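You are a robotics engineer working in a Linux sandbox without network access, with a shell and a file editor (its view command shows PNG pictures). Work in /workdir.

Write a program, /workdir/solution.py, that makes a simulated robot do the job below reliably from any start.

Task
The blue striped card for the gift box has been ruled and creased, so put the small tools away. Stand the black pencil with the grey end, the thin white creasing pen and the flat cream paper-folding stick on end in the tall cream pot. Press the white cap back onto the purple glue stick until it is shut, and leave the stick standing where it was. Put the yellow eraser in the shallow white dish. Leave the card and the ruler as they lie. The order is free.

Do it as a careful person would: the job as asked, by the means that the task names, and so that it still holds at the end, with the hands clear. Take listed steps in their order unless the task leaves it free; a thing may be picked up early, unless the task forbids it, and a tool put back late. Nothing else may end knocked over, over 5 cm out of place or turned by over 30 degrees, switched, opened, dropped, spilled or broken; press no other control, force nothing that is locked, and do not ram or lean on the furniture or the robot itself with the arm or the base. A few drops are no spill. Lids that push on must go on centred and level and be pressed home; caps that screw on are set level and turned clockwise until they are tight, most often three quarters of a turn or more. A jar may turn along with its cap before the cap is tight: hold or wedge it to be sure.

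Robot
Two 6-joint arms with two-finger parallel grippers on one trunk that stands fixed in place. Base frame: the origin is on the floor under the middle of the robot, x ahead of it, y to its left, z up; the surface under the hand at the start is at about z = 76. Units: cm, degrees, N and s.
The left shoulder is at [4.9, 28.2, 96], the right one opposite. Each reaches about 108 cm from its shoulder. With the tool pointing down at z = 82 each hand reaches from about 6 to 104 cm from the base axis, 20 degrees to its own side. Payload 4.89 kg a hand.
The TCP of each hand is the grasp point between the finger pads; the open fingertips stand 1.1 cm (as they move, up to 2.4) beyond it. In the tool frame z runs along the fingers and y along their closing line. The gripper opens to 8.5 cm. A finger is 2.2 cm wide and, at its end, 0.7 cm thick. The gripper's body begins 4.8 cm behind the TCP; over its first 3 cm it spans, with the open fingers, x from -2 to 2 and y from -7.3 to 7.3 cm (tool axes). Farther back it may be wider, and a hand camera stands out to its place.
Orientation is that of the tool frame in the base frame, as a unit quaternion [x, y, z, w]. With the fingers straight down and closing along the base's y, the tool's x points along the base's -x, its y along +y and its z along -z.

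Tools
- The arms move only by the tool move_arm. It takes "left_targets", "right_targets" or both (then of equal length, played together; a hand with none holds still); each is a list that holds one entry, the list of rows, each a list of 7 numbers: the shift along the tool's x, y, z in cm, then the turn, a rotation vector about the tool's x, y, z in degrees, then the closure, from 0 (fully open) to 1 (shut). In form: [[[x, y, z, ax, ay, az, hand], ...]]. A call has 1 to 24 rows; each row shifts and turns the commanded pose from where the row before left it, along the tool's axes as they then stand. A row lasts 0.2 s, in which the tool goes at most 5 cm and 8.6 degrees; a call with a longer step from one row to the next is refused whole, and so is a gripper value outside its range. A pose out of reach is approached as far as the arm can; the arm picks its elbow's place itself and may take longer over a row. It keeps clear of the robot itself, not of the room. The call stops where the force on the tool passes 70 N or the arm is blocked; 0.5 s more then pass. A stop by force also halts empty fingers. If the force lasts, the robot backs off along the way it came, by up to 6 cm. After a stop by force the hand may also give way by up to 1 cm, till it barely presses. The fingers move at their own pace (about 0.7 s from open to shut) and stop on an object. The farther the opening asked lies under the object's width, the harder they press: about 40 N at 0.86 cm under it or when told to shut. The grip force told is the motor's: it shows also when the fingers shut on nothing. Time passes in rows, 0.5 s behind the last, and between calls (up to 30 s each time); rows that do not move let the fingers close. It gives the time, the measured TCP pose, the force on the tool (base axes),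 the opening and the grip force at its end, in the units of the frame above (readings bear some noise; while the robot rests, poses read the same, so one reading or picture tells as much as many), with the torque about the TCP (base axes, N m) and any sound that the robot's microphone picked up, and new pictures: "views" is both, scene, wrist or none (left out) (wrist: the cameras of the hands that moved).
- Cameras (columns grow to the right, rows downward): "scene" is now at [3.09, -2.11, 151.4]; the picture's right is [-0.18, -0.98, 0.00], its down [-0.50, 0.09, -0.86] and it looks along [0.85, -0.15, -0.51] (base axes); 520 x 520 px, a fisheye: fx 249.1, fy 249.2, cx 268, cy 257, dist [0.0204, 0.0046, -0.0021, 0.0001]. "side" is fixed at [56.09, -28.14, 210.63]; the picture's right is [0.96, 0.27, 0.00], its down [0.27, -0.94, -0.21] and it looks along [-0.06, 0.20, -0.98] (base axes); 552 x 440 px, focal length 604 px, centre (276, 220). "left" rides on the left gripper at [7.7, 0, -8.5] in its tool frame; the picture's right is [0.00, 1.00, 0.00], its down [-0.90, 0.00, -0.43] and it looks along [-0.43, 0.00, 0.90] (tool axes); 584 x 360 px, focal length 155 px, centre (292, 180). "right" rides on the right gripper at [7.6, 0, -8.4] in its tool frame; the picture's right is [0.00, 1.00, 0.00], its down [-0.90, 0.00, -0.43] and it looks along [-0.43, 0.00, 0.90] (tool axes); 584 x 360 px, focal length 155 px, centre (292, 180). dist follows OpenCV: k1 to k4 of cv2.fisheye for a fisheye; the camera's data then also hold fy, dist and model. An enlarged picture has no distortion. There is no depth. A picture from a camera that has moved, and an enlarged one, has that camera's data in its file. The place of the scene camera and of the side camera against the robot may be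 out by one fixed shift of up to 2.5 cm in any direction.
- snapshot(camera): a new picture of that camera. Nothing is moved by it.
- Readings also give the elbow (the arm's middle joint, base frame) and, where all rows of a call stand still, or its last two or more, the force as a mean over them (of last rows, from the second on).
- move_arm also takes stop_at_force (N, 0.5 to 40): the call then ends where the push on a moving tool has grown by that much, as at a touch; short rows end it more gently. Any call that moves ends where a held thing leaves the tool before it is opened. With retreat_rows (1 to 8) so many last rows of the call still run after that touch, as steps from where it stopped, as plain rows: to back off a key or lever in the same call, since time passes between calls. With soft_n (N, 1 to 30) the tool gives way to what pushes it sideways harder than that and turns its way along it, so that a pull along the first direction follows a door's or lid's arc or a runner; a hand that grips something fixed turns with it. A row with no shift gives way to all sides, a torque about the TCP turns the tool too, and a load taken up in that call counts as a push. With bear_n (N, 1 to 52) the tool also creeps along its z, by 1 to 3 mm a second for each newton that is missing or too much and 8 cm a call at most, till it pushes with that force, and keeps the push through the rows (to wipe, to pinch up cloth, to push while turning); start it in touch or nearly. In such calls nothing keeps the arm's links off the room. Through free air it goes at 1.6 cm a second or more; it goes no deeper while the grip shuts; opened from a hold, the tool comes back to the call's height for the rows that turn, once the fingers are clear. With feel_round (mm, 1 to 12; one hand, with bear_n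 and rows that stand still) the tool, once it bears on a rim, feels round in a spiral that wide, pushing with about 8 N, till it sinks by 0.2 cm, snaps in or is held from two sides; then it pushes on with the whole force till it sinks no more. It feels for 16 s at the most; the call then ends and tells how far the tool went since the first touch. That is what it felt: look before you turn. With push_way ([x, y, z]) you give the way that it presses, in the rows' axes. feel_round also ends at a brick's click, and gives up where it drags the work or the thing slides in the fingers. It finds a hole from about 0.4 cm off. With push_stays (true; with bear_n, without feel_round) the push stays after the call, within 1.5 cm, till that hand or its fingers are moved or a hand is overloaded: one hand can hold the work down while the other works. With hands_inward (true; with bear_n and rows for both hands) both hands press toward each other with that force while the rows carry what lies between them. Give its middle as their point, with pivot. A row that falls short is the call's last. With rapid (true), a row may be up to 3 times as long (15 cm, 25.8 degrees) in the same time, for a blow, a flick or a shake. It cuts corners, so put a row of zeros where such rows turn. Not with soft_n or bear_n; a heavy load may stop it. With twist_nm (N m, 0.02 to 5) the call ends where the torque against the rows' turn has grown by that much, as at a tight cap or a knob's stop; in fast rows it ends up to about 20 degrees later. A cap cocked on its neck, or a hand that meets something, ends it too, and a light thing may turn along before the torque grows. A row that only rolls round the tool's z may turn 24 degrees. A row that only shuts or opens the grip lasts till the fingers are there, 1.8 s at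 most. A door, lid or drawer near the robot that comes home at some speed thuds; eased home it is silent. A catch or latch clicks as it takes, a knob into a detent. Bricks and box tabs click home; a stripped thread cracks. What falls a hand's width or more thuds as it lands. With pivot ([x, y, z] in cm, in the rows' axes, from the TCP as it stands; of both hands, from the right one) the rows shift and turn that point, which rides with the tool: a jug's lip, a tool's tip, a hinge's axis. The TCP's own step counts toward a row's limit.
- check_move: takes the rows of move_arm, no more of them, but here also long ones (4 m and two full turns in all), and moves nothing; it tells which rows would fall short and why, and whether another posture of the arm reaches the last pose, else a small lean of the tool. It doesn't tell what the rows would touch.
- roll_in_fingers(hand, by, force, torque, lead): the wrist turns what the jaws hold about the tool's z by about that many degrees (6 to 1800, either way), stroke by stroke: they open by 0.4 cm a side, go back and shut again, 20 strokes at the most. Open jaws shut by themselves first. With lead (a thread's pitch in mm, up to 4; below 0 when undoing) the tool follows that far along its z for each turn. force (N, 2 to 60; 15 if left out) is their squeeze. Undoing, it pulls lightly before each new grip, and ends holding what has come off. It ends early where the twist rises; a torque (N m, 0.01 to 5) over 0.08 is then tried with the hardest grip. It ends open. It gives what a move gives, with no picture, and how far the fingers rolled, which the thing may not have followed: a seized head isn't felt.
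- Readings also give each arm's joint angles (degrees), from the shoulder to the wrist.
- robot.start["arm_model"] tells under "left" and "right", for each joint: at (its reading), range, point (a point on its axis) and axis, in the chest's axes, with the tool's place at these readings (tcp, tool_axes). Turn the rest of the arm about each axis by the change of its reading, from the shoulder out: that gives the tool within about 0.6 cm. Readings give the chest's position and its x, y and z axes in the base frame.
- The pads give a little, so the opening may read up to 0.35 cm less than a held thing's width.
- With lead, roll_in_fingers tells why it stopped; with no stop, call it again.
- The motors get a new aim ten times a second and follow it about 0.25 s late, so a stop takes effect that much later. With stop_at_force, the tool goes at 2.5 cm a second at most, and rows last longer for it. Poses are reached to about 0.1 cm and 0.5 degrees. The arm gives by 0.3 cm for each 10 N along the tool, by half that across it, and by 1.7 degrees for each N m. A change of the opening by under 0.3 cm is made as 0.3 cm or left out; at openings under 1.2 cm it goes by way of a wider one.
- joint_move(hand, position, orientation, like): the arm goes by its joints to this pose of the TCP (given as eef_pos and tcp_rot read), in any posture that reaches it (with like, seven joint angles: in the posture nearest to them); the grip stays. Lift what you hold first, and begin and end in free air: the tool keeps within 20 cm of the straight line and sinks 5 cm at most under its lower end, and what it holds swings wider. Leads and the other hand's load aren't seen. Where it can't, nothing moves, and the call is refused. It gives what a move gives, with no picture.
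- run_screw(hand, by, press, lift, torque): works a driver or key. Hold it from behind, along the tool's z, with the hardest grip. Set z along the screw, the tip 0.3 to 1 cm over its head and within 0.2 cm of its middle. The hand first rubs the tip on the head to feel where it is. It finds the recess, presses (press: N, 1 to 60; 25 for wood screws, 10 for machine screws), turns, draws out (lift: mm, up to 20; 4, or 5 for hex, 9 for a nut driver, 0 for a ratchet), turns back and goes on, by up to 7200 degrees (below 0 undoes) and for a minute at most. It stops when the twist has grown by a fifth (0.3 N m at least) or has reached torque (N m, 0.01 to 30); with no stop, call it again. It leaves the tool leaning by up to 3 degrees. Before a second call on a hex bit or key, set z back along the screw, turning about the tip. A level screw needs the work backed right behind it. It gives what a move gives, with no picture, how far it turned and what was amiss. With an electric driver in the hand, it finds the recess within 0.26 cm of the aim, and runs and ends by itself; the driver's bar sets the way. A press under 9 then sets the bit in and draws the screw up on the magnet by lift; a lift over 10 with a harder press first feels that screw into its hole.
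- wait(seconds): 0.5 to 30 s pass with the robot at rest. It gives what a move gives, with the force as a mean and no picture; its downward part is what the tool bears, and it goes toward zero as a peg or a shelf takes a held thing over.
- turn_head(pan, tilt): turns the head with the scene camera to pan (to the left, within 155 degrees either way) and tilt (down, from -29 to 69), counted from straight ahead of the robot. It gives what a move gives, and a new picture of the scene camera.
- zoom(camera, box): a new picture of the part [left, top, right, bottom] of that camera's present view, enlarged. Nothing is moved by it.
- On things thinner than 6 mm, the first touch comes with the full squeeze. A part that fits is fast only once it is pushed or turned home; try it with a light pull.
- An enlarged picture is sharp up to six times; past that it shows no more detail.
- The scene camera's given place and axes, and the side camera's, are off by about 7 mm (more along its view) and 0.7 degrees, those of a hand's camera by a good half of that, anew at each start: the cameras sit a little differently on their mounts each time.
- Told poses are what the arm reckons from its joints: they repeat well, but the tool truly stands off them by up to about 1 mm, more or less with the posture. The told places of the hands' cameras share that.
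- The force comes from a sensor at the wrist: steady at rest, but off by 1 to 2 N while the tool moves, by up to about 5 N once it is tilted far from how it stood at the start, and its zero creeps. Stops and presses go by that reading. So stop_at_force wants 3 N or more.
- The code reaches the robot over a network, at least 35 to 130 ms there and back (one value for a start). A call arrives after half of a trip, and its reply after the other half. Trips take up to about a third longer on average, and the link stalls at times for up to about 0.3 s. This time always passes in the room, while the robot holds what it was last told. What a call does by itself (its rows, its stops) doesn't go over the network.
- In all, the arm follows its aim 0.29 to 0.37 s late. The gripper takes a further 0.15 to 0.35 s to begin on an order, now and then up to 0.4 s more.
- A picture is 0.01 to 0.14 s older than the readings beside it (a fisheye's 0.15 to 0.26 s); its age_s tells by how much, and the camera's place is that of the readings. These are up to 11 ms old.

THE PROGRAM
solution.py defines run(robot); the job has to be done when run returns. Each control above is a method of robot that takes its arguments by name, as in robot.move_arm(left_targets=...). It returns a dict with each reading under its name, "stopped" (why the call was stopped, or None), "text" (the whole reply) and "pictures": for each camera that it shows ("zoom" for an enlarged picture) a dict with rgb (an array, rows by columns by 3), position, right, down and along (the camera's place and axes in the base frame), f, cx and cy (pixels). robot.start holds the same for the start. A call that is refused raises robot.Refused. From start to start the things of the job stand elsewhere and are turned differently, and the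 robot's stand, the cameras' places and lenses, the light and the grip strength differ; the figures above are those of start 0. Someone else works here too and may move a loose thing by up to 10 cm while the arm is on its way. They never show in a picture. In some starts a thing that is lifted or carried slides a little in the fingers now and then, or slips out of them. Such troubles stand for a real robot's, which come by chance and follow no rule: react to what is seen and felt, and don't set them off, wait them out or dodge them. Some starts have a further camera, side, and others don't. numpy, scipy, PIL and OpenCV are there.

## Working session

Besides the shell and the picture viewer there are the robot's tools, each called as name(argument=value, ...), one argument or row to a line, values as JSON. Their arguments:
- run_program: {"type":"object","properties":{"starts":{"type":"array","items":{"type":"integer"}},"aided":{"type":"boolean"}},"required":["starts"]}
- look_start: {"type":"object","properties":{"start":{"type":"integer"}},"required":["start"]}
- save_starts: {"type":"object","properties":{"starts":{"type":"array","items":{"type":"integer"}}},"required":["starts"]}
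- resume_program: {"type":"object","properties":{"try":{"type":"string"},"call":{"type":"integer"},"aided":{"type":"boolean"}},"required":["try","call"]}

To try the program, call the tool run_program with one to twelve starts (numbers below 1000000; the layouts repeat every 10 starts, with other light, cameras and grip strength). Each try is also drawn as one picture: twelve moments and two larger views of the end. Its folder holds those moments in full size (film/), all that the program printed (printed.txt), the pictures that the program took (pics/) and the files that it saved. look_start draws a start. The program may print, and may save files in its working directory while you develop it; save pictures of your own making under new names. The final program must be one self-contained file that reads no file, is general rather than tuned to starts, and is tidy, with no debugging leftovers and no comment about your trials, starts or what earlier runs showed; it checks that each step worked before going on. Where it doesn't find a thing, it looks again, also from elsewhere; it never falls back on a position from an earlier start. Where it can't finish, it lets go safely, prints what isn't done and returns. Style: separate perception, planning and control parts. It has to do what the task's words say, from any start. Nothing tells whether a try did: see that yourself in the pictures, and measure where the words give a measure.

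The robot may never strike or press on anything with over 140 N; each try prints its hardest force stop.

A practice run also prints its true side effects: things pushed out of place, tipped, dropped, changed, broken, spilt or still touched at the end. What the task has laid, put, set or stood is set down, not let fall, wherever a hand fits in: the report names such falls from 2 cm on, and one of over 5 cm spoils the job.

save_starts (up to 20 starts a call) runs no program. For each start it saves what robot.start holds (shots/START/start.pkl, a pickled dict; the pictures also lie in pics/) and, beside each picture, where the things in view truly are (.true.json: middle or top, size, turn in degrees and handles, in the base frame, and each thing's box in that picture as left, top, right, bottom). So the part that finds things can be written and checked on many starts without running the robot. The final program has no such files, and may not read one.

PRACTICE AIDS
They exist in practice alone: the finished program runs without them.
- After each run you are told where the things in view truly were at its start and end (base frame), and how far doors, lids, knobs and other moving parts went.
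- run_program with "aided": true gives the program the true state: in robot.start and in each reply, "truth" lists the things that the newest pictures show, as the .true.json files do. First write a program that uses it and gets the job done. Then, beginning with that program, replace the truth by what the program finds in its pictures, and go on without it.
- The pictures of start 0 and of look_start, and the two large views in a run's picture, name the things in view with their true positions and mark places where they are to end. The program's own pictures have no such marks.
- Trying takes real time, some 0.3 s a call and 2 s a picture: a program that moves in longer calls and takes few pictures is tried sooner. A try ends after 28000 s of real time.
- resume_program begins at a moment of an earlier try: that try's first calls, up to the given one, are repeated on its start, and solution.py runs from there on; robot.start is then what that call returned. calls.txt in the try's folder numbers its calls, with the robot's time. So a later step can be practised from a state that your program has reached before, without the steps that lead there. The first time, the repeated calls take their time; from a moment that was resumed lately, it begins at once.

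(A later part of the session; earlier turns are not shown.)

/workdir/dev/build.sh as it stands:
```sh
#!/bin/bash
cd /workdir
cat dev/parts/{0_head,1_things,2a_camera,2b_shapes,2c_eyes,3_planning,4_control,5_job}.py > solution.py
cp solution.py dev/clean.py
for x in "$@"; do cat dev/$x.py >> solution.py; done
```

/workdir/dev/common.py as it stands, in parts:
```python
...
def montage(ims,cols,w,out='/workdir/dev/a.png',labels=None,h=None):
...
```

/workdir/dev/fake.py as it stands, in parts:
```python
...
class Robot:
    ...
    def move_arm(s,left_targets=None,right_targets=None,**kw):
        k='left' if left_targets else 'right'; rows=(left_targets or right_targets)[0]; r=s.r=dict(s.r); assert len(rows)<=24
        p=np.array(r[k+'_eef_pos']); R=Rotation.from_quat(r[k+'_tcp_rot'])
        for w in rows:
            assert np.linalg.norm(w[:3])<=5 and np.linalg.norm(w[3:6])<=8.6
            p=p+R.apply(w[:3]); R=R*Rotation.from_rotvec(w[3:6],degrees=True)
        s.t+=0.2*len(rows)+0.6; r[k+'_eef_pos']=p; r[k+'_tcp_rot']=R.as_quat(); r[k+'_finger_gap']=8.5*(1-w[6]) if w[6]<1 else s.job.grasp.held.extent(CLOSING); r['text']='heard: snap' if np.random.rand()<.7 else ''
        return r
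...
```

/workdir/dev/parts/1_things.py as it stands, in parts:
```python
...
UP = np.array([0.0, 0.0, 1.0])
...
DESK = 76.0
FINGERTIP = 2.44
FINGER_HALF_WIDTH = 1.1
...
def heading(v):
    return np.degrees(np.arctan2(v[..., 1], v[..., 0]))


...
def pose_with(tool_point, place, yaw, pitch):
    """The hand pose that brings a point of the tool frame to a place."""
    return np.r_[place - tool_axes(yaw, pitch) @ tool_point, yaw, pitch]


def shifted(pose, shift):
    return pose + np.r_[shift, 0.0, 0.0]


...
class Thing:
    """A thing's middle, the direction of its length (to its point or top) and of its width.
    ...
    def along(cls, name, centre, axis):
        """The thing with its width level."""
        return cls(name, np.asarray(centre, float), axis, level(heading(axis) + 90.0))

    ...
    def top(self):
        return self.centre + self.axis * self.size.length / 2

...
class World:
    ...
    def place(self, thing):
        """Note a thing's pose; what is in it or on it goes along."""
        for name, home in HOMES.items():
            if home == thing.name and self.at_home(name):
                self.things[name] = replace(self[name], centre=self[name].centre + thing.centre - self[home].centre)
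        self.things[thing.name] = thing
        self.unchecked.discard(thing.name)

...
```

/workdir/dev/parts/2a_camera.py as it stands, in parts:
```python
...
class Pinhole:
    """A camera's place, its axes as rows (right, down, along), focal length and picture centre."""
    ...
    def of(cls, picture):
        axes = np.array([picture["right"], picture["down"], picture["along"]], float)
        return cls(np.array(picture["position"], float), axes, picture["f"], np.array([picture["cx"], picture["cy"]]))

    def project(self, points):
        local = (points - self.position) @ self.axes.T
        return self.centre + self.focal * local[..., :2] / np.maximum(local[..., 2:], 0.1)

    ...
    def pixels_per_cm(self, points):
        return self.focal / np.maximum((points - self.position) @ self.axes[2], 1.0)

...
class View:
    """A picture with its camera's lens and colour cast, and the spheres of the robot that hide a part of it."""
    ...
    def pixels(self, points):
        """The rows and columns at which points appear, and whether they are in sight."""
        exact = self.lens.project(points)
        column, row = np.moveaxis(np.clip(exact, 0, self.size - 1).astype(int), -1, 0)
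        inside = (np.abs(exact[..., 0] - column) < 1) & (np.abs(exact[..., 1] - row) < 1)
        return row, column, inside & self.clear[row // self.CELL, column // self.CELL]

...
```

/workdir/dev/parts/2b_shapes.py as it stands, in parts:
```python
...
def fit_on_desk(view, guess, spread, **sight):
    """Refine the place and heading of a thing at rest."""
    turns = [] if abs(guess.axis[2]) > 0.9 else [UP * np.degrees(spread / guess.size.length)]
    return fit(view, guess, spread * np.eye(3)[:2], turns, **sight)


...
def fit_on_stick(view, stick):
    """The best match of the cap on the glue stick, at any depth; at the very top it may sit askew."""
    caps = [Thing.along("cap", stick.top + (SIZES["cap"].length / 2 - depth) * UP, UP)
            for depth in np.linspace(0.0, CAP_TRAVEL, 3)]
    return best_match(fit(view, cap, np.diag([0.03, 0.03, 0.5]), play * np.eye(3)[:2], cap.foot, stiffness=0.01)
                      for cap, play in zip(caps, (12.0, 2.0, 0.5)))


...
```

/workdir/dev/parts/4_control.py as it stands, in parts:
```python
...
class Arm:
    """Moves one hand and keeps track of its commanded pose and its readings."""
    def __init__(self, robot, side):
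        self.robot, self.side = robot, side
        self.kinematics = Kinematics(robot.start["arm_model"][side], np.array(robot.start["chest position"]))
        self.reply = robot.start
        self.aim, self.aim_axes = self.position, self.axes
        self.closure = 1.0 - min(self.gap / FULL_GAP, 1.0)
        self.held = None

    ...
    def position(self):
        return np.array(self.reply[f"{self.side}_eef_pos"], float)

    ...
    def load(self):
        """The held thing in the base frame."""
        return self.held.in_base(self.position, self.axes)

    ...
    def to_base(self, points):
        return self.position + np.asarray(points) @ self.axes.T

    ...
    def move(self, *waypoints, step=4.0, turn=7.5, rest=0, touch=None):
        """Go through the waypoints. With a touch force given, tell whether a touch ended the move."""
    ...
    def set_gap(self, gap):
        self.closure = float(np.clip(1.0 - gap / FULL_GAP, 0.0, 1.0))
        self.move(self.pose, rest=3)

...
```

run_program(
  starts=[1000,1011,1022,1033,1044,1055,1066,1077,1088,1099],
)

```text
start 1000: the program ran to its end; ended at 408 s after 220 calls; force stops 0; side effects: none; picture: runs/024_start1000/film.png
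truly, at the start (base frame, cm): graphite pencil middle [72.1, 27.5, 76.4], turned -134.0 degrees; brush pot middle [47.7, 2.2, 80.5], turned -115.0 degrees; creasing pen middle [81.0, -9.4, 76.5], turned -104.0 degrees; paper burnisher middle [70.7, -11.5, 76.3], turned 72.0 degrees; glue stick middle [40.9, -3.5, 79.7], turned 127.0 degrees; eraser middle [66.6, 2.6, 76.5], turned -148.0 degrees; bead dish middle [51.9, -30.7, 77.9], turned 5.0 degrees; glue stick cap middle [48.0, 10.0, 77.2], turned -90.0 degrees; gift tag middle [67.0, -26.0, 76.0], its own corners [[62.3, -23.4, 76.0], [62.8, -29.4, 76.0], [71.7, -28.6, 76.0], [71.2, -22.6, 76.0]], 100% lying open; gift tag middle [66.5, -35.5, 76.0], its own corners [[62.4, -32.0, 76.0], [61.7, -37.9, 76.0], [70.6, -39.0, 76.0], [71.3, -33.1, 76.0]], 100% lying open; bonbon charm middle [70.4, 39.0, 76.3], turned -117.0 degrees; striped card middle [77.5, 20.4, 76.0], its own corners [[62.5, 31.4, 76.0], [62.3, 10.0, 76.0], [92.0, 9.6, 76.0], [92.2, 31.1, 76.0]], 100% lying open; star stamp middle [79.0, -38.0, 79.0], turned -98.0 degrees; wooden star middle [82.4, -28.0, 76.2], turned -90.0 degrees; ink pad lid middle [67.4, -48.0, 77.7], turned to -0.0 degrees (shut 0.0, open 150.0)
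truly, at the end (base frame, cm): graphite pencil middle [40.4, 6.9, 83.4], turned -179.0 degrees; brush pot middle [39.7, 7.0, 80.5], turned -118.0 degrees; creasing pen middle [41.1, 5.7, 83.1], turned 13.0 degrees; paper burnisher middle [41.0, 7.1, 83.0], turned -176.0 degrees; glue stick middle [40.9, -3.5, 79.7], turned 128.0 degrees; eraser middle [51.7, -30.5, 77.2], turned -150.0 degrees; bead dish middle [51.9, -30.7, 77.9], turned 5.0 degrees
truly, parts that move: ink pad lid turns from 0 (shut) to 150 (open) degrees: -0 at the start, -0 to -0 on the way, -0 at the end

start 1011: the program ran to its end; ended at 368 s after 202 calls; force stops 0; side effects: none; picture: runs/024_start1011/film.png
truly, at the start (base frame, cm): graphite pencil middle [89.7, 9.3, 76.4], turned -60.0 degrees; brush pot middle [50.3, -13.2, 80.5], turned -79.0 degrees; creasing pen middle [75.2, -10.0, 76.5], turned 127.0 degrees; paper burnisher middle [77.6, -24.4, 76.3], turned 95.0 degrees; glue stick middle [43.4, -2.5, 79.7], turned -59.0 degrees; eraser middle [71.6, -28.5, 76.5], turned -144.0 degrees; bead dish middle [55.9, -41.8, 77.9], turned -54.0 degrees; glue stick cap middle [48.0, 0.0, 77.2], turned -90.0 degrees; ink pad lid middle [67.4, -58.0, 77.7], turned to -0.0 degrees (shut 0.0, open 150.0); ink pad middle [67.5, -58.0, 76.7], turned -90.0 degrees; gift tag middle [66.5, -45.5, 76.0], its own corners [[62.4, -42.0, 76.0], [61.7, -47.9, 76.0], [70.6, -49.0, 76.0], [71.3, -43.1, 76.0]], 100% lying open; star stamp middle [79.0, -48.0, 79.0], turned -98.0 degrees; gift tag middle [67.0, -36.0, 76.0], its own corners [[62.2, -33.4, 76.0], [62.8, -39.4, 76.0], [71.7, -38.6, 76.0], [71.2, -32.6, 76.0]], 100% lying open; gold paint pan middle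 [82.0, -58.0, 76.5], turned -90.0 degrees; wooden star middle [82.4, -38.0, 76.2], turned -90.0 degrees
truly, at the end (base frame, cm): graphite pencil middle [52.4, -12.7, 83.9], turned 142.0 degrees; brush pot middle [50.3, -13.2, 80.5], turned -79.0 degrees; creasing pen middle [50.6, -15.1, 83.0], turned 154.0 degrees; paper burnisher middle [51.3, -13.7, 82.8], turned 152.0 degrees; glue stick middle [43.5, -2.5, 79.7], turned -61.0 degrees; eraser middle [55.9, -41.9, 77.2], turned -150.0 degrees; bead dish middle [55.9, -41.8, 77.9], turned -54.0 degrees
truly, parts that move: ink pad lid turns from 0 (shut) to 150 (open) degrees: -0 at the start, -0 to -0 on the way, -0 at the end

start 1022: the program ran to its end; ended at 367 s after 203 calls; force stops 0; side effects: none; picture: runs/024_start1022/film.png
truly, at the start (base frame, cm): graphite pencil middle [69.1, 11.5, 76.4], turned -179.0 degrees; brush pot middle [44.4, 3.3, 80.5], turned 15.0 degrees; creasing pen middle [66.5, -18.2, 76.5], turned 0.0 degrees; paper burnisher middle [75.0, -25.8, 76.3], turned -153.0 degrees; glue stick middle [66.1, 16.1, 79.7], turned -162.0 degrees; eraser middle [78.3, -5.8, 76.5], turned -88.0 degrees; bead dish middle [62.3, -38.1, 77.9], turned 15.0 degrees; gift tag middle [72.0, -36.0, 76.0], its own corners [[67.2, -33.4, 76.0], [67.8, -39.4, 76.0], [76.7, -38.6, 76.0], [76.2, -32.6, 76.0]], 100% lying open; gift tag middle [71.5, -45.5, 76.0], its own corners [[67.4, -42.0, 76.0], [66.7, -47.9, 76.0], [75.6, -49.0, 76.0], [76.3, -43.1, 76.0]], 100% lying open; bonbon charm middle [75.4, 29.0, 76.3], turned -117.0 degrees; ink pad lid middle [72.4, -58.0, 77.7], turned to -0.0 degrees (shut 0.0, open 150.0); star stamp middle [84.0,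 -48.0, 79.0], turned -98.0 degrees; glue stick cap middle [53.0, 0.0, 77.2], turned -90.0 degrees; ink pad middle [72.5, -58.0, 76.7], turned -90.0 degrees; wooden star middle [87.4, -38.0, 76.2], turned -90.0 degrees; striped card middle [82.5, 10.4, 76.0], its own corners [[67.5, 21.4, 76.0], [67.3, 0.0, 76.0], [97.0, -0.4, 76.0], [97.2, 21.1, 76.0]], 100% lying open
truly, at the end (base frame, cm): graphite pencil middle [45.8, 1.6, 83.8], turned 177.0 degrees; brush pot middle [44.4, 3.3, 80.5], turned 15.0 degrees; creasing pen middle [45.8, 4.5, 83.0], turned 164.0 degrees; paper burnisher middle [45.5, 3.1, 82.8], turned 170.0 degrees; glue stick middle [66.1, 16.1, 79.7], turned -162.0 degrees; eraser middle [62.5, -38.1, 77.2], turned -90.0 degrees; bead dish middle [62.3, -38.1, 77.9], turned 15.0 degrees
truly, parts that move: ink pad lid turns from 0 (shut) to 150 (open) degrees: -0 at the start, -0 to -0 on the way, -0 at the end

start 1033: the program ran to its end; ended at 392 s after 225 calls; force stops 0; side effects: none; picture: runs/024_start1033/film.png
truly, at the start (base frame, cm): graphite pencil middle [76.5, 29.2, 76.4], turned 158.0 degrees; brush pot middle [50.1, -4.9, 80.5], turned -156.0 degrees; creasing pen middle [64.8, -13.9, 76.5], turned -45.0 degrees; paper burnisher middle [70.3, 6.3, 76.3], turned 11.0 degrees; glue stick middle [55.5, 21.1, 79.7], turned -47.0 degrees; eraser middle [88.9, -8.7, 76.5], turned 43.0 degrees; bead dish middle [53.1, -36.3, 77.9], turned 126.0 degrees; glue stick cap middle [48.0, 10.0, 77.2], turned -90.0 degrees; gift tag middle [67.0, -26.0, 76.0], its own corners [[62.3, -23.4, 76.0], [62.8, -29.4, 76.0], [71.7, -28.6, 76.0], [71.2, -22.6, 76.0]], 100% lying open; gift tag middle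 [66.5, -35.5, 76.0], its own corners [[62.4, -32.0, 76.0], [61.7, -37.9, 76.0], [70.6, -39.0, 76.0], [71.3, -33.1, 76.0]], 100% lying open
truly, at the end (base frame, cm): graphite pencil middle [50.5, -3.2, 84.0], turned -136.0 degrees; brush pot middle [50.1, -4.9, 80.5], turned -156.0 degrees; creasing pen middle [50.0, -6.8, 83.2], turned -74.0 degrees; paper burnisher middle [51.2, -4.8, 82.9], turned -4.0 degrees; glue stick middle [55.5, 21.1, 79.7], turned -45.0 degrees; eraser middle [53.0, -36.2, 77.2], turned 30.0 degrees; bead dish middle [53.1, -36.3, 77.9], turned 126.0 degrees
truly, parts that move: ink pad lid turns from 0 (shut) to 150 (open) degrees: -0 at the start, -0 to -0 on the way, -0 at the end
Setback with the pencil: the left arm stopped: stopped in row 6 (left hand): the held thing left the tool; the commanded pose is now the measured one.

start 1044: the program ran to its end; ended at 379 s after 205 calls; force stops 0; side effects: none; picture: runs/024_start1044/film.png
truly, at the start (base frame, cm): graphite pencil middle [79.6, 11.2, 76.4], turned 147.0 degrees; brush pot middle [54.9, 9.3, 80.5], turned 45.0 degrees; creasing pen middle [72.7, -13.8, 76.5], turned 173.0 degrees; paper burnisher middle [73.0, -21.0, 76.3], turned 25.0 degrees; glue stick middle [65.9, 1.1, 79.7], turned 112.0 degrees; eraser middle [86.0, -16.3, 76.5], turned -42.0 degrees; bead dish middle [42.6, -26.5, 77.9], turned 47.0 degrees; glue stick cap middle [48.0, 5.0, 77.2], turned -90.0 degrees; gift tag middle [67.0, -31.0, 76.0], its own corners [[62.2, -28.4, 76.0], [62.8, -34.4, 76.0], [71.7, -33.6, 76.0], [71.2, -27.6, 76.0]], 100% lying open; gift tag middle [66.5, -40.5, 76.0], its own corners [[62.4, -37.0, 76.0], [61.7, -42.9,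 76.0], [70.6, -44.0, 76.0], [71.3, -38.1, 76.0]], 100% lying open; striped card middle [77.5, 15.4, 76.0], its own corners [[62.5, 26.4, 76.0], [62.3, 5.0, 76.0], [92.0, 4.6, 76.0], [92.2, 26.1, 76.0]], 100% lying open; bonbon charm middle [70.4, 34.0, 76.3], turned -117.0 degrees; star stamp middle [79.0, -43.0, 79.0], turned -98.0 degrees
truly, at the end (base frame, cm): graphite pencil middle [56.0, 8.7, 83.9], turned 45.0 degrees; brush pot middle [54.8, 9.3, 80.5], turned 45.0 degrees; creasing pen middle [56.7, 8.6, 83.0], turned -139.0 degrees; paper burnisher middle [55.7, 10.0, 82.9], turned 31.0 degrees; glue stick middle [66.0, 1.1, 79.7], turned 114.0 degrees; eraser middle [42.6, -26.3, 77.2], turned -45.0 degrees; bead dish middle [42.6, -26.5, 77.9], turned 47.0 degrees
truly, parts that move: ink pad lid turns from 0 (shut) to 150 (open) degrees: -0 at the start, -0 to -0 on the way, -0 at the end

start 1055: the program ran to its end; ended at 363 s after 208 calls; force stops 0; side effects: none; picture: runs/024_start1055/film.png
truly, at the start (base frame, cm): graphite pencil middle [74.1, 15.9, 76.4], turned 157.0 degrees; brush pot middle [66.2, -24.9, 80.5], turned 78.0 degrees; creasing pen middle [75.2, -36.2, 76.5], turned -80.0 degrees; paper burnisher middle [75.7, -11.2, 76.3], turned -160.0 degrees; glue stick middle [61.1, -2.5, 79.7], turned -138.0 degrees; eraser middle [65.9, -9.5, 76.5], turned 75.0 degrees; bead dish middle [41.7, -13.1, 77.9], turned -38.0 degrees; glue stick cap middle [48.0, 0.0, 77.2], turned -90.0 degrees; striped card middle [77.5, 10.4, 76.0], its own corners [[62.5, 21.4, 76.0], [62.3, 0.0, 76.0], [92.0, -0.4, 76.0], [92.2, 21.1, 76.0]], 100% lying open; bonbon charm middle [70.4, 29.0, 76.3],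 turned -117.0 degrees; gift tag middle [67.0, -36.0, 76.0], its own corners [[62.2, -33.4, 76.0], [62.8, -39.4, 76.0], [71.7, -38.6, 76.0], [71.2, -32.6, 76.0]], 100% lying open; gift tag middle [66.5, -45.5, 76.0], its own corners [[62.4, -42.0, 76.0], [61.7, -47.9, 76.0], [70.6, -49.0, 76.0], [71.3, -43.1, 76.0]], 100% lying open
truly, at the end (base frame, cm): graphite pencil middle [68.2, -24.0, 83.8], turned 145.0 degrees; brush pot middle [66.2, -24.9, 80.5], turned 78.0 degrees; creasing pen middle [66.6, -26.4, 82.9], turned -22.0 degrees; paper burnisher middle [67.3, -25.1, 82.9], turned 154.0 degrees; glue stick middle [61.1, -2.5, 79.7], turned -136.0 degrees; eraser middle [41.8, -13.1, 77.2], turned 75.0 degrees; bead dish middle [41.7, -13.1, 77.9], turned -38.0 degrees
truly, parts that move: ink pad lid turns from 0 (shut) to 150 (open) degrees: -0 at the start, -0 to -0 on the way, -0 at the end

start 1066: the program ran to its end; ended at 354 s after 214 calls; force stops 0; side effects: none; picture: runs/024_start1066/film.png
truly, at the start (base frame, cm): graphite pencil middle [69.9, 15.9, 76.4], turned 106.0 degrees; brush pot middle [53.9, 12.3, 80.5], turned 102.0 degrees; creasing pen middle [69.6, -15.8, 76.5], turned 40.0 degrees; paper burnisher middle [73.7, -2.6, 76.3], turned -36.0 degrees; glue stick middle [37.2, 14.9, 79.7], turned 36.0 degrees; eraser middle [84.1, -32.0, 76.5], turned -101.0 degrees; bead dish middle [56.0, -8.4, 77.9], turned 3.0 degrees; glue stick cap middle [43.0, 5.0, 77.2], turned -90.0 degrees; bonbon charm middle [65.4, 34.0, 76.3], turned -117.0 degrees; striped card middle [72.5, 15.5, 76.0], its own corners [[57.5, 26.4, 76.0], [57.3, 5.0, 76.0], [87.0, 4.6, 76.0], [87.2, 26.1, 76.0]],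 100% lying open; gift tag middle [62.0, -31.0, 76.0], its own corners [[57.3, -28.4, 76.0], [57.8, -34.4, 76.0], [66.7, -33.6, 76.0], [66.2, -27.6, 76.0]], 100% lying open
truly, at the end (base frame, cm): graphite pencil middle [53.8, 14.4, 83.6], turned -147.0 degrees; brush pot middle [53.9, 12.3, 80.5], turned 102.0 degrees; creasing pen middle [54.6, 14.0, 83.0], turned -162.0 degrees; paper burnisher middle [55.0, 12.6, 82.9], turned -154.0 degrees; glue stick middle [37.2, 14.9, 79.7], turned 36.0 degrees; eraser middle [56.2, -8.7, 77.2], turned -105.0 degrees; bead dish middle [56.0, -8.4, 77.9], turned 3.0 degrees

start 1077: the program ran to its end; ended at 418 s after 222 calls; force stops 0; side effects: none; picture: runs/024_start1077/film.png
truly, at the start (base frame, cm): graphite pencil middle [81.7, 7.0, 76.4], turned -158.0 degrees; brush pot middle [40.9, -2.7, 80.5], turned -136.0 degrees; creasing pen middle [54.9, -6.6, 76.5], turned -69.0 degrees; paper burnisher middle [57.1, -22.7, 76.3], turned -160.0 degrees; glue stick middle [41.2, 34.7, 79.7], turned 105.0 degrees; eraser middle [77.1, -21.3, 76.5], turned 97.0 degrees; bead dish middle [42.4, -26.1, 77.9], turned 172.0 degrees; gift tag middle [62.0, -31.0, 76.0], its own corners [[57.2, -28.4, 76.0], [57.8, -34.4, 76.0], [66.7, -33.6, 76.0], [66.2, -27.6, 76.0]], 100% lying open; bonbon charm middle [65.4, 34.0, 76.3], turned -117.0 degrees; gift tag middle [61.5, -40.5, 76.0], its own corners [[57.4, -37.0, 76.0], [56.7, -42.9, 76.0], [65.6, -44.0, 76.0], [66.3, -38.1, 76.0]], 100% lying open; striped card middle [72.5, 15.4, 76.0], its own corners [[57.5, 26.4, 76.0], [57.3, 5.0, 76.0], [87.0, 4.6, 76.0], [87.2, 26.1, 76.0]], 100% lying open; wooden star middle [77.4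, -33.0, 76.2], turned -90.0 degrees; star stamp middle [74.0, -43.0, 79.0], turned -98.0 degrees; red paper middle [66.0, 55.0, 76.0], its own corners [[58.0, 61.9, 76.0], [59.1, 47.0, 76.0], [74.0, 48.0, 76.0], [73.0, 63.0, 76.0]], 100% lying open; navy pencil middle [87.8, 40.6, 76.3], turned -151.0 degrees; coloured pencil middle [88.9, 40.3, 76.3], turned -151.0 degrees
truly, at the end (base frame, cm): graphite pencil middle [43.0, -6.6, 83.9], turned -12.0 degrees; brush pot middle [42.2, -8.0, 80.5], turned -137.0 degrees; creasing pen middle [41.3, -9.5, 82.9], turned 117.0 degrees; paper burnisher middle [43.0, -9.0, 83.0], turned 106.0 degrees; glue stick middle [41.1, 34.7, 79.7], turned 104.0 degrees; eraser middle [42.6, -26.4, 77.2], turned 105.0 degrees; bead dish middle [42.4, -26.1, 77.9], turned 172.0 degrees; glue stick cap middle [41.1, 34.7, 83.1], turned -90.0 degrees
truly, parts that move: ink pad lid turns from 0 (shut) to 150 (open) degrees: -0 at the start, -0 to -0 on the way, -0 at the end; spare drawer slides from 0 (shut) to 90 (open) mm: 0 at the start, 0 to 0 on the way, 0 at the end
Setback with the cap: the pot has gone from its place.

start 1088: the program ran to its end; ended at 437 s after 232 calls; force stops 0; side effects: none; picture: runs/024_start1088/film.png
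truly, at the start (base frame, cm): graphite pencil middle [66.0, 22.8, 76.4], turned 170.0 degrees; brush pot middle [47.9, -6.8, 80.5], turned 55.0 degrees; creasing pen middle [64.3, -5.4, 76.5], turned -101.0 degrees; paper burnisher middle [74.2, -17.6, 76.3], turned 85.0 degrees; glue stick middle [42.7, 29.3, 79.7], turned 169.0 degrees; eraser middle [71.0, 6.3, 76.5], turned -15.0 degrees; bead dish middle [42.0, -32.8, 77.9], turned 151.0 degrees; glue stick cap middle [48.0, 10.0, 77.2], turned -90.0 degrees; gift tag middle [67.0, -26.0, 76.0], its own corners [[62.3, -23.4, 76.0], [62.8, -29.4, 76.0], [71.7, -28.6, 76.0], [71.2, -22.6, 76.0]], 100% lying open; gift tag middle [66.5, -35.5, 76.0], its own corners [[62.4, -32.0, 76.0], [61.7, -37.9, 76.0], [70.6, -39.0, 76.0], [71.3, -33.1, 76.0]], 100% lying open; bonbon charm middle [70.4, 39.0, 76.3], turned -117.0 degrees; striped card middle [77.5, 20.5, 76.0], its own corners [[62.5, 31.4, 76.0], [62.3, 10.0, 76.0], [92.0, 9.6, 76.0], [92.2, 31.1, 76.0]], 100% lying open; star stamp middle [79.0, -38.0, 79.0], turned -98.0 degrees; ink pad lid middle [67.4, -48.0, 77.7], turned to -0.0 degrees (shut 0.0, open 150.0); wooden star middle [82.4, -28.0, 76.2], turned -90.0 degrees; ink pad middle [67.5, -48.0, 76.7], turned -90.0 degrees
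truly, at the end (base frame, cm): graphite pencil middle [49.3, -6.1, 83.4], turned 4.0 degrees; brush pot middle [47.9, -6.8, 80.5], turned 55.0 degrees; creasing pen middle [48.1, -8.9, 83.0], turned 158.0 degrees; paper burnisher middle [49.2, -7.6, 83.1], turned -29.0 degrees; glue stick middle [42.6, 29.3, 79.7], turned 168.0 degrees; eraser middle [42.0, -32.8, 77.2], turned -15.0 degrees; bead dish middle [42.0, -32.8, 77.9], turned 151.0 degrees; glue stick cap middle [42.6, 29.3, 83.1], turned -136.0 degrees
truly, parts that move: ink pad lid turns from 0 (shut) to 150 (open) degrees: -0 at the start, -0 to -0 on the way, -0 at the end
Setback with the pencil: the fingers did not close on the pencil.

start 1099: the program ran to its end; ended at 398 s after 212 calls; force stops 0; side effects: none; picture: runs/024_start1099/film.png
truly, at the start (base frame, cm): graphite pencil middle [64.8, 0.5, 76.4], turned 4.0 degrees; brush pot middle [43.3, -33.4, 80.5], turned -141.0 degrees; creasing pen middle [64.7, -11.6, 76.5], turned -63.0 degrees; paper burnisher middle [72.0, -23.0, 76.3], turned -82.0 degrees; glue stick middle [56.0, 6.9, 79.7], turned 168.0 degrees; eraser middle [69.5, -34.0, 76.5], turned -112.0 degrees; bead dish middle [38.0, -16.2, 77.9], turned -98.0 degrees; star stamp middle [74.0, -48.0, 79.0], turned -98.0 degrees; gift tag middle [61.5, -45.5, 76.0], its own corners [[57.4, -42.0, 76.0], [56.7, -47.9, 76.0], [65.6, -49.0, 76.0], [66.3, -43.1, 76.0]], 100% lying open; gift tag middle [62.0, -36.0, 76.0], its own corners [[57.3, -33.4, 76.0], [57.8, -39.4, 76.0], [66.7, -38.6, 76.0], [66.2, -32.6, 76.0]], 100% lying open; ink pad lid middle [62.4, -58.0, 77.7], turned to -0.0 degrees (shut 0.0, open 150.0); wooden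 star middle [77.4, -38.0, 76.2], turned -90.0 degrees; ink pad middle [62.5, -58.0, 76.7], turned -90.0 degrees; glue stick cap middle [43.0, 0.0, 77.2], turned -90.0 degrees; gold paint pan middle [77.0, -58.0, 76.5], turned -90.0 degrees; glass middle [91.0, -50.0, 80.3], turned -90.0 degrees
truly, at the end (base frame, cm): graphite pencil middle [43.8, -35.4, 83.8], turned -125.0 degrees; brush pot middle [43.3, -33.4, 80.5], turned -141.0 degrees; creasing pen middle [41.3, -33.8, 83.1], turned 69.0 degrees; paper burnisher middle [42.8, -34.4, 82.9], turned -120.0 degrees; glue stick middle [56.1, 6.9, 79.7], turned 167.0 degrees; eraser middle [38.2, -15.9, 77.2], turned -120.0 degrees; bead dish middle [38.0, -16.2, 77.9], turned -98.0 degrees
truly, parts that move: ink pad lid turns from 0 (shut) to 150 (open) degrees: -0 at the start, -0 to -0 on the way, -0 at the end
```

```bash
cd /workdir/runs/024_start1000; ls . film; ls pics | tail -8; f=$(ls pics/*.json | tail -1); cat $f; echo; ls pics | wc -l
```

```text
.:
calls.txt
film
film.png
pics
printed.txt
solution.py

film:
00_0s.png
01_49s.png
02_72s.png
03_90s.png
04_109s.png
05_132s.png
06_174s.png
07_205s.png
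08_246s.png
09_290s.png
10_361s.png
11_408s.png
249_zoom.json
249_zoom.png
250_zoom.json
250_zoom.png
251_zoom.json
251_zoom.png
252_zoom.json
252_zoom.png
{"position": [31.69, -30.05, 133.01], "right": [-0.0058, 1.0, -0.0037], "down": [0.6723, 0.0067, 0.7402], "along": [0.7402, 0.0018, -0.6723], "f": 573.1, "cx": -476.8, "cy": 326.0, "age_s": 0.129}
236
```

View /workdir/runs/024_start1077/film.png

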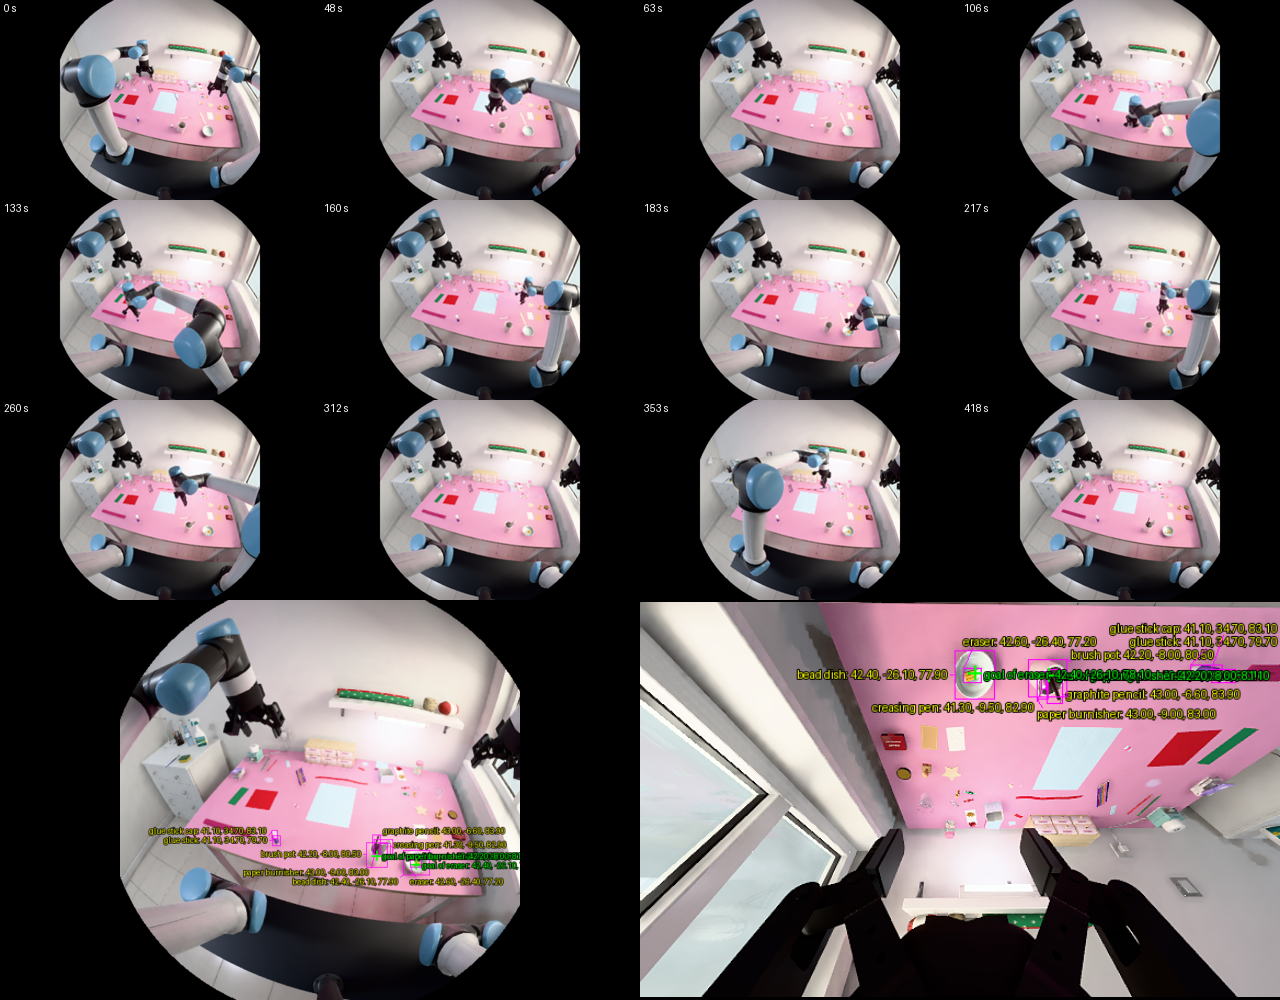

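```bash
cd /workdir/dev && export OMP_NUM_THREADS=1 OPENBLAS_NUM_THREADS=1 && cat > capcheck.py <<'EOF'
# capcheck.py RUN : last close-up and final survey crop of the glue stick, with the cap's fitted height
from core import *
ST=[(40.9,-3.5),(43.4,-2.5),(66.1,16.1),(55.5,21.1),(65.9,1.1),(61.1,-2.5),(37.2,14.9),(41.2,34.7),(42.7,29.3),(56,6.9)]
OV={int(a.split('=')[0]):eval(a.split('=')[1]) for a in sys.argv[2:]}
A=[];B=[];la=[];lb=[]
for d in sorted(glob.glob(f'/workdir/runs/{sys.argv[1]}*')):
    n=int(d.split('start')[-1]); st=Thing.along('glue stick',[*OV.get(n,ST[n%10]),79.7],UP); P=[]
    F=sorted(glob.glob(d+'/pics/*zoom.json'))
    for k,f in enumerate(F):
        L=Pinhole.of(json.load(open(f))); px=L.project(np.array([st.top+1.2*UP,st.top-4*UP]))
        if (px>8).all() and (px<[576,352]).all(): P.append((f,L,L.pixels_per_cm(st.top),k>=len(F)-12,np.linalg.norm(px[0]-px[1]),np.linalg.norm(L.position-st.top)))
    near=[p for p in P if p[2]>25 and p[5]<22][-1:]; far=sorted([p for p in P if p[3]],key=lambda p:p[4])[-1:]
    for sel,ims,lab in((near,A,la),(far,B,lb)):
        if not sel: ims.append(np.zeros((20,13,3),np.uint8)); lab.append(str(n)); continue
        f,L,s=sel[0][:3]; im=cv2.imread(f[:-4]+'png')[...,::-1].copy(); v=View(im,L,0,())
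        t=fit_on_desk(v,st,0.6).thing; m=fit_on_stick(v,t); c=L.project(t.top-1.2*UP); u=L.project(t.top)-c
        M=cv2.getRotationMatrix2D(tuple(c),heading(u)+90,30/s); M[:,2]+=np.array([65,100])-c
        ims.append(cv2.warpAffine(im,M,(130,200),flags=cv2.INTER_CUBIC)); lab.append(f"{n} z{m.thing.centre[2]:.2f} {m.score:.1f}")
montage(A+B,len(A),130,labels=la+lb); print(la); print(lb)
EOF
python capcheck.py 024
```

```text
['1000 z83.25 0.8', '1011 z82.54 0.7', '1022 z83.30 0.7', '1033 z83.18 0.8', '1044 z82.74 0.7', '1055 z82.74 0.8', '1066 z83.09 0.7', '1077 z82.88 0.6', '1088 z82.76 0.8', '1099 z82.69 0.8']
['1000 z83.07 0.7', '1011 z82.94 0.7', '1022 z83.10 0.7', '1033 z83.02 0.7', '1044 z83.01 0.7', '1055 z83.15 0.7', '1066 z83.09 0.5', '1077 z82.93 0.6', '1088 z83.01 0.7', '1099 z83.10 0.6']
```

View /workdir/dev/a.png

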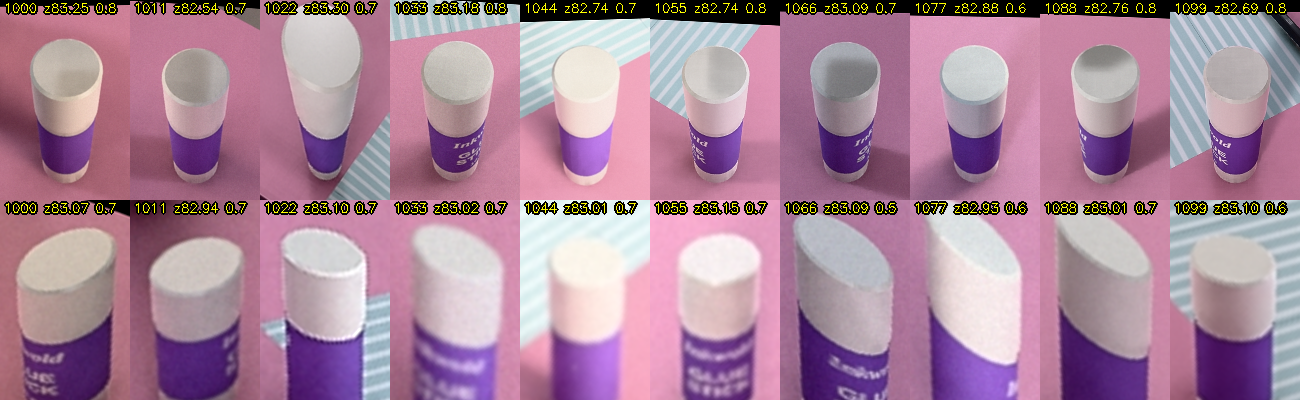

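```bash
cd /workdir/dev && export OMP_NUM_THREADS=1 OPENBLAS_NUM_THREADS=1 && awk '{printf "%s:%s:%s ",$1,$2,substr($4,1,1)}' ../runs/024_start1088/calls.txt | tr ' ' '\n' | sed -n 160,215p | tr '\n' ' '; cat > z.py <<'EOF'
# z.py RUN_START:call ... : show the zoom pictures of these calls
from core import *
ims=[];lab=[]
for a in sys.argv[1:]:
    r,c=a.split(':'); d='/workdir/runs/'+r.replace('_','_start')
    Z=[l.split() for l in open(d+'/calls.txt') if 'zoom' in l]; F=sorted(glob.glob(d+'/pics/*zoom.png'))
    k=[i for i,z in enumerate(Z) if int(z[0])>=int(c)][0]; ims.append(cv2.imread(F[k])[...,::-1].copy()); lab.append(f'{r}:{Z[k][0]} {Z[k][1]}s')
montage(ims,min(len(ims),4),320,labels=lab)
EOF
python - <<'EOF'
from core import *
for r,a,b in(('1000',(47.7,2.2),(39.7,7.0)),('1077',(40.9,-2.7),(42.2,-8.0))):
    d='/workdir/runs/024_start'+r; Z=[l.split() for l in open(d+'/calls.txt') if 'zoom' in l]; out=[]
    for z,f in list(zip(Z,sorted(glob.glob(d+'/pics/*zoom.json'))))[16:]:
        L=Pinhole.of(json.load(open(f))); v=View(cv2.imread(f[:-4]+'png')[...,::-1].copy(),L,0,()); T=[Thing.along('pot',[*p,80.5],UP) for p in(a,b)]
        if v.pixels(T[0].top[None])[2][0] or v.pixels(T[1].top[None])[2][0]:
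            s=[fit_on_desk(v,t,.5).score for t in T]
            if max(s)>.3: out.append((z[0],z[1],'old' if s[0]>s[1] else 'new',round(float(max(s)),2),L.position.round().tolist()))
        if sum(o[2]=='new' for o in out)>0: break
    print('\n',r,out[-3:])
EOF
```

```text
160:285.5:m 161:287.3:m 162:289.1:m 163:291.5:m 164:296.3:m 165:297.3:m 166:299.7:m 167:301.9:m 168:302.0:z 169:302.1:z 170:302.2:z 171:302.3:z 172:302.5:z 173:302.6:z 174:302.9:z 175:303.0:z 176:303.1:z 177:303.2:z 178:303.3:z 179:303.5:z 180:336.6:m 181:337.6:m 182:337.7:z 183:338.3:z 184:347.1:m 185:350.3:m 186:351.3:m 187:351.4:z 188:351.8:z 189:354.9:m 190:355.0:z 191:355.3:z 192:356.6:z 193:360.2:m 194:362.6:m 195:363.6:m 196:365.4:m 197:367.2:m 198:368.6:m 199:368.7:z 200:369.8:z 201:370.1:z 202:370.5:z 203:375.5:m 204:379.3:m 205:380.3:m 206:380.4:z 207:381.1:z 208:385.6:m 209:388.9:m 210:391.3:m 211:391.4:z 212:393.7:m 213:395.7:m 214:395.8:z 215:403.8:m 
 1000 [('30', '57.4', 'old', 0.79, [44.0, 3.0, 106.0]), ('31', '57.7', 'old', 0.73, [44.0, 3.0, 106.0]), ('33', '61.3', 'new', 0.49, [44.0, 3.0, 92.0])]

 1077 [('24', '48.3', 'old', 0.76, [38.0, -0.0, 106.0]), ('25', '49.0', 'old', 0.79, [38.0, -0.0, 106.0]), ('27', '52.5', 'new', 0.56, [38.0, -0.0, 92.0])]
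```

```bash
cd /workdir/dev && python z.py 024_1088:158 024_1088:192 024_1077:25 024_1077:27 024_1000:30 024_1000:33 024_1077:28 024_1077:24; sed -n 154,160p ../runs/024_start1088/calls.txt | tr '\n' ';'
```

```text
154 274.6 s zoom;155 277.7 s move_arm;156 277.8 s zoom;157 279.0 s zoom;158 282.6 s move_arm;159 284.5 s move_arm;160 285.5 s move_arm;
```

View /workdir/dev/a.png

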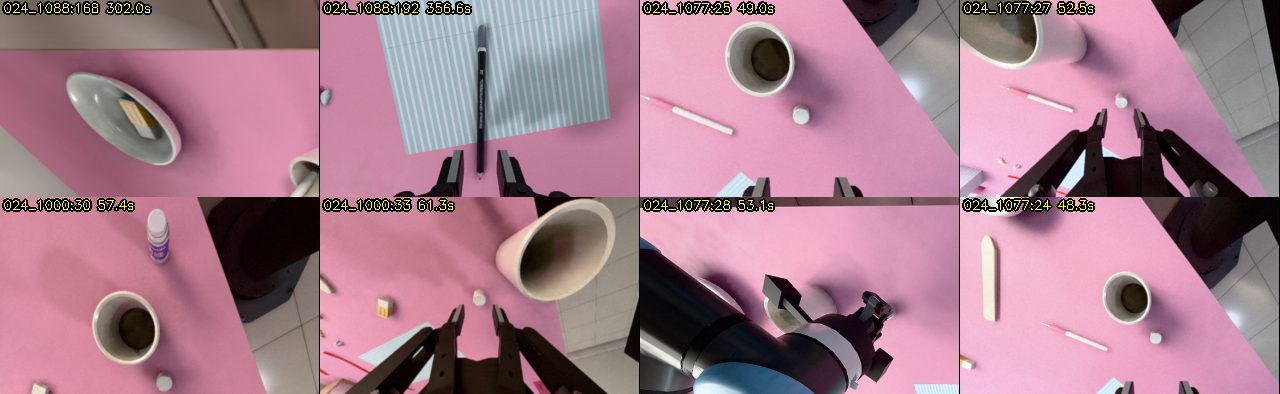

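```bash
cd /workdir/dev && python z.py 024_1088:157 024_1088:192; cp ../solution.py final_v1.py; cd ..; cat > solution.py <<'EOF'
import numpy as np
def run(robot):
    def p(tag,r): print(tag,*[(r[s+'_eef_pos'],r[s+'_wrist_force'],r[s+'_finger_gap'],r[s+'_grip_force']) for s in [side]],r.get('stopped'),r['clock'])
    r=robot.start; side=min(('left','right'),key=lambda s:r[s+'_eef_pos'][2]); p('start',r)
    for gap in (1.15,0.0,0.0):
        r=robot.move_arm(**{side+'_targets':[[[0,0,0,0,0,0,1-gap/8.5]]*3]}); p(gap,r)
    robot.zoom(camera=side,box=[220,170,365,260])
EOF
```

```text
(no output)
```

resume_program(
  try="024_start1088",
  call=160,
)

```text
start 1088: the program ran to its end; ended at 291 s after 4 calls; force stops 0; side effects: graphite pencil is still touched; picture: runs/025_start1088/film.png
truly, at the start (base frame, cm): graphite pencil middle [66.0, 22.8, 76.4], turned 170.0 degrees; brush pot middle [47.9, -6.8, 80.5], turned 55.0 degrees; creasing pen middle [64.3, -5.4, 76.5], turned -101.0 degrees; paper burnisher middle [74.2, -17.6, 76.3], turned 85.0 degrees; glue stick middle [42.7, 29.3, 79.7], turned 169.0 degrees; eraser middle [71.0, 6.3, 76.5], turned -15.0 degrees; bead dish middle [42.0, -32.8, 77.9], turned 151.0 degrees; glue stick cap middle [48.0, 10.0, 77.2], turned -90.0 degrees; gift tag middle [67.0, -26.0, 76.0], its own corners [[62.3, -23.4, 76.0], [62.8, -29.4, 76.0], [71.7, -28.6, 76.0], [71.2, -22.6, 76.0]], 100% lying open; gift tag middle [66.5, -35.5, 76.0], its own corners [[62.4, -32.0, 76.0], [61.7, -37.9, 76.0], [70.6, -39.0, 76.0], [71.3, -33.1, 76.0]], 100% lying open; bonbon charm middle [70.4, 39.0, 76.3], turned -117.0 degrees; striped card middle [77.5, 20.5, 76.0], its own corners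 [[62.5, 31.4, 76.0], [62.3, 10.0, 76.0], [92.0, 9.6, 76.0], [92.2, 31.1, 76.0]], 100% lying open; star stamp middle [79.0, -38.0, 79.0], turned -98.0 degrees; ink pad lid middle [67.4, -48.0, 77.7], turned to -0.0 degrees (shut 0.0, open 150.0); wooden star middle [82.4, -28.0, 76.2], turned -90.0 degrees; ink pad middle [67.5, -48.0, 76.7], turned -90.0 degrees
truly, at the end (base frame, cm): graphite pencil middle [66.0, 22.8, 76.3], turned 168.0 degrees; brush pot middle [47.9, -6.8, 80.5], turned 55.0 degrees; creasing pen middle [48.0, -8.9, 83.0], turned 157.0 degrees; paper burnisher middle [48.8, -7.4, 82.9], turned -32.0 degrees; glue stick middle [42.6, 29.3, 79.7], turned 168.0 degrees; eraser middle [42.0, -32.8, 77.2], turned -15.0 degrees; bead dish middle [42.0, -32.8, 77.9], turned 151.0 degrees; striped card middle [77.5, 20.5, 76.0], its own corners [[62.5, 31.4, 76.0], [62.3, 10.0, 76.0], [92.0, 9.6, 76.0], [92.2, 31.1, 76.0]], 100% lying open; bonbon charm middle [70.4, 39.0, 76.3], turned -117.0 degrees; starfish charm middle [89.0, 3.6, 76.4], turned -90.0 degrees; ribbon middle [97.6, 19.5, 76.1], its own corners [[95.5, 35.8, 76.4], [96.6, 3.3, 76.2], [98.4, 3.2, 76.2], [97.2, 35.7, 76.1]], 100% lying open; bonbon charm middle [89.3, -1.0, 76.3], turned -144.0 degrees; glue stick cap middle [42.6, 29.3, 83.1], turned -136.0 degrees; navy pencil middle [92.8, 45.6, 76.3], turned -151.0 degrees; coloured pencil middle [93.9, 45.3, 76.3], turned -151.0 degrees; coloured pencil middle [94.6, 44.8, 76.3], turned -150.0 degrees
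truly, parts that move: ink pad lid turns from 0 (shut) to 150 (open) degrees: -0 at the start, -0 to -0 on the way, -0 at the end
start ([71.93, 21.57, 78.81], [-1.0, 2.0, -1.0], 2.6, 0.0) None 285.5
1.15 ([71.93, 21.57, 78.81], [-1.0, 2.0, -0.8], 1.2, 0.0) None 287.3
0.0 ([72.01, 21.53, 79.24], [-2.5, 0.5, 8.3], 0.0, 22.9) None 289.1
0.0 ([72.01, 21.53, 79.24], [-2.5, 0.9, 8.2], 0.0, 22.7) None 290.5
```

```bash
cd /workdir/dev && ./build.sh && md5sum ../solution.py
```

```text
e5ebe31f5a2e1c18cc384549a85ece72  ../solution.py
```

View /workdir/dev/a.png

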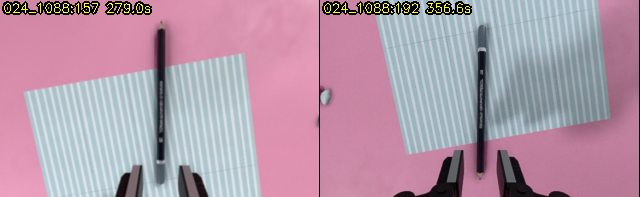

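```bash
cd /workdir/dev && cat > griptest.py <<'EOF'


def run(robot):
    model=MODEL; robot.start['arm_model']=model
    side=min(('left','right'),key=lambda s:robot.start[s+'_eef_pos'][2]); arm=Arm(robot,side)
    corner=np.array([-FINGER_HALF_WIDTH,0,FINGERTIP]); place=arm.to_base(corner); place[2]=DESK+0.1; yaw=arm.pose[3]
    for pitch in (20,12):
        pose=pose_with(corner,place,yaw,pitch)
        for h in (-0.08,0.0,0.08,0.16,0.24):
            try:
                arm.set_gap(2.55); arm.move(shifted(pose,0.4*UP),step=0.3)
                arm.move(shifted(pose,-0.6*UP),step=0.12,touch=3.0); z0,f0=arm.position[2],arm.push
                arm.move(shifted(arm.pose,h*UP)); arm.set_gap(1.15); z1,f1=arm.position[2],arm.push
                arm.set_gap(0); z2,f2=arm.position[2],arm.push
                print(pitch,h,f"touch {z0-pose[2]:+.2f} F{f0:.1f} | {z1-pose[2]:+.2f} F{f1:.1f} | {z2-pose[2]:+.2f} F{f2:.1f} gap {arm.gap}")
            except Setback as e: print(pitch,h,str(e)[:90])
EOF
python - <<'EOF'
import pickle
s=pickle.load(open('/workdir/shots/8/start.pkl','rb')); open('/workdir/dev/model.py','w').write('\nMODEL='+repr(s['arm_model'])+'\n')
EOF
./build.sh model griptest
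```

```text
(no output)
```

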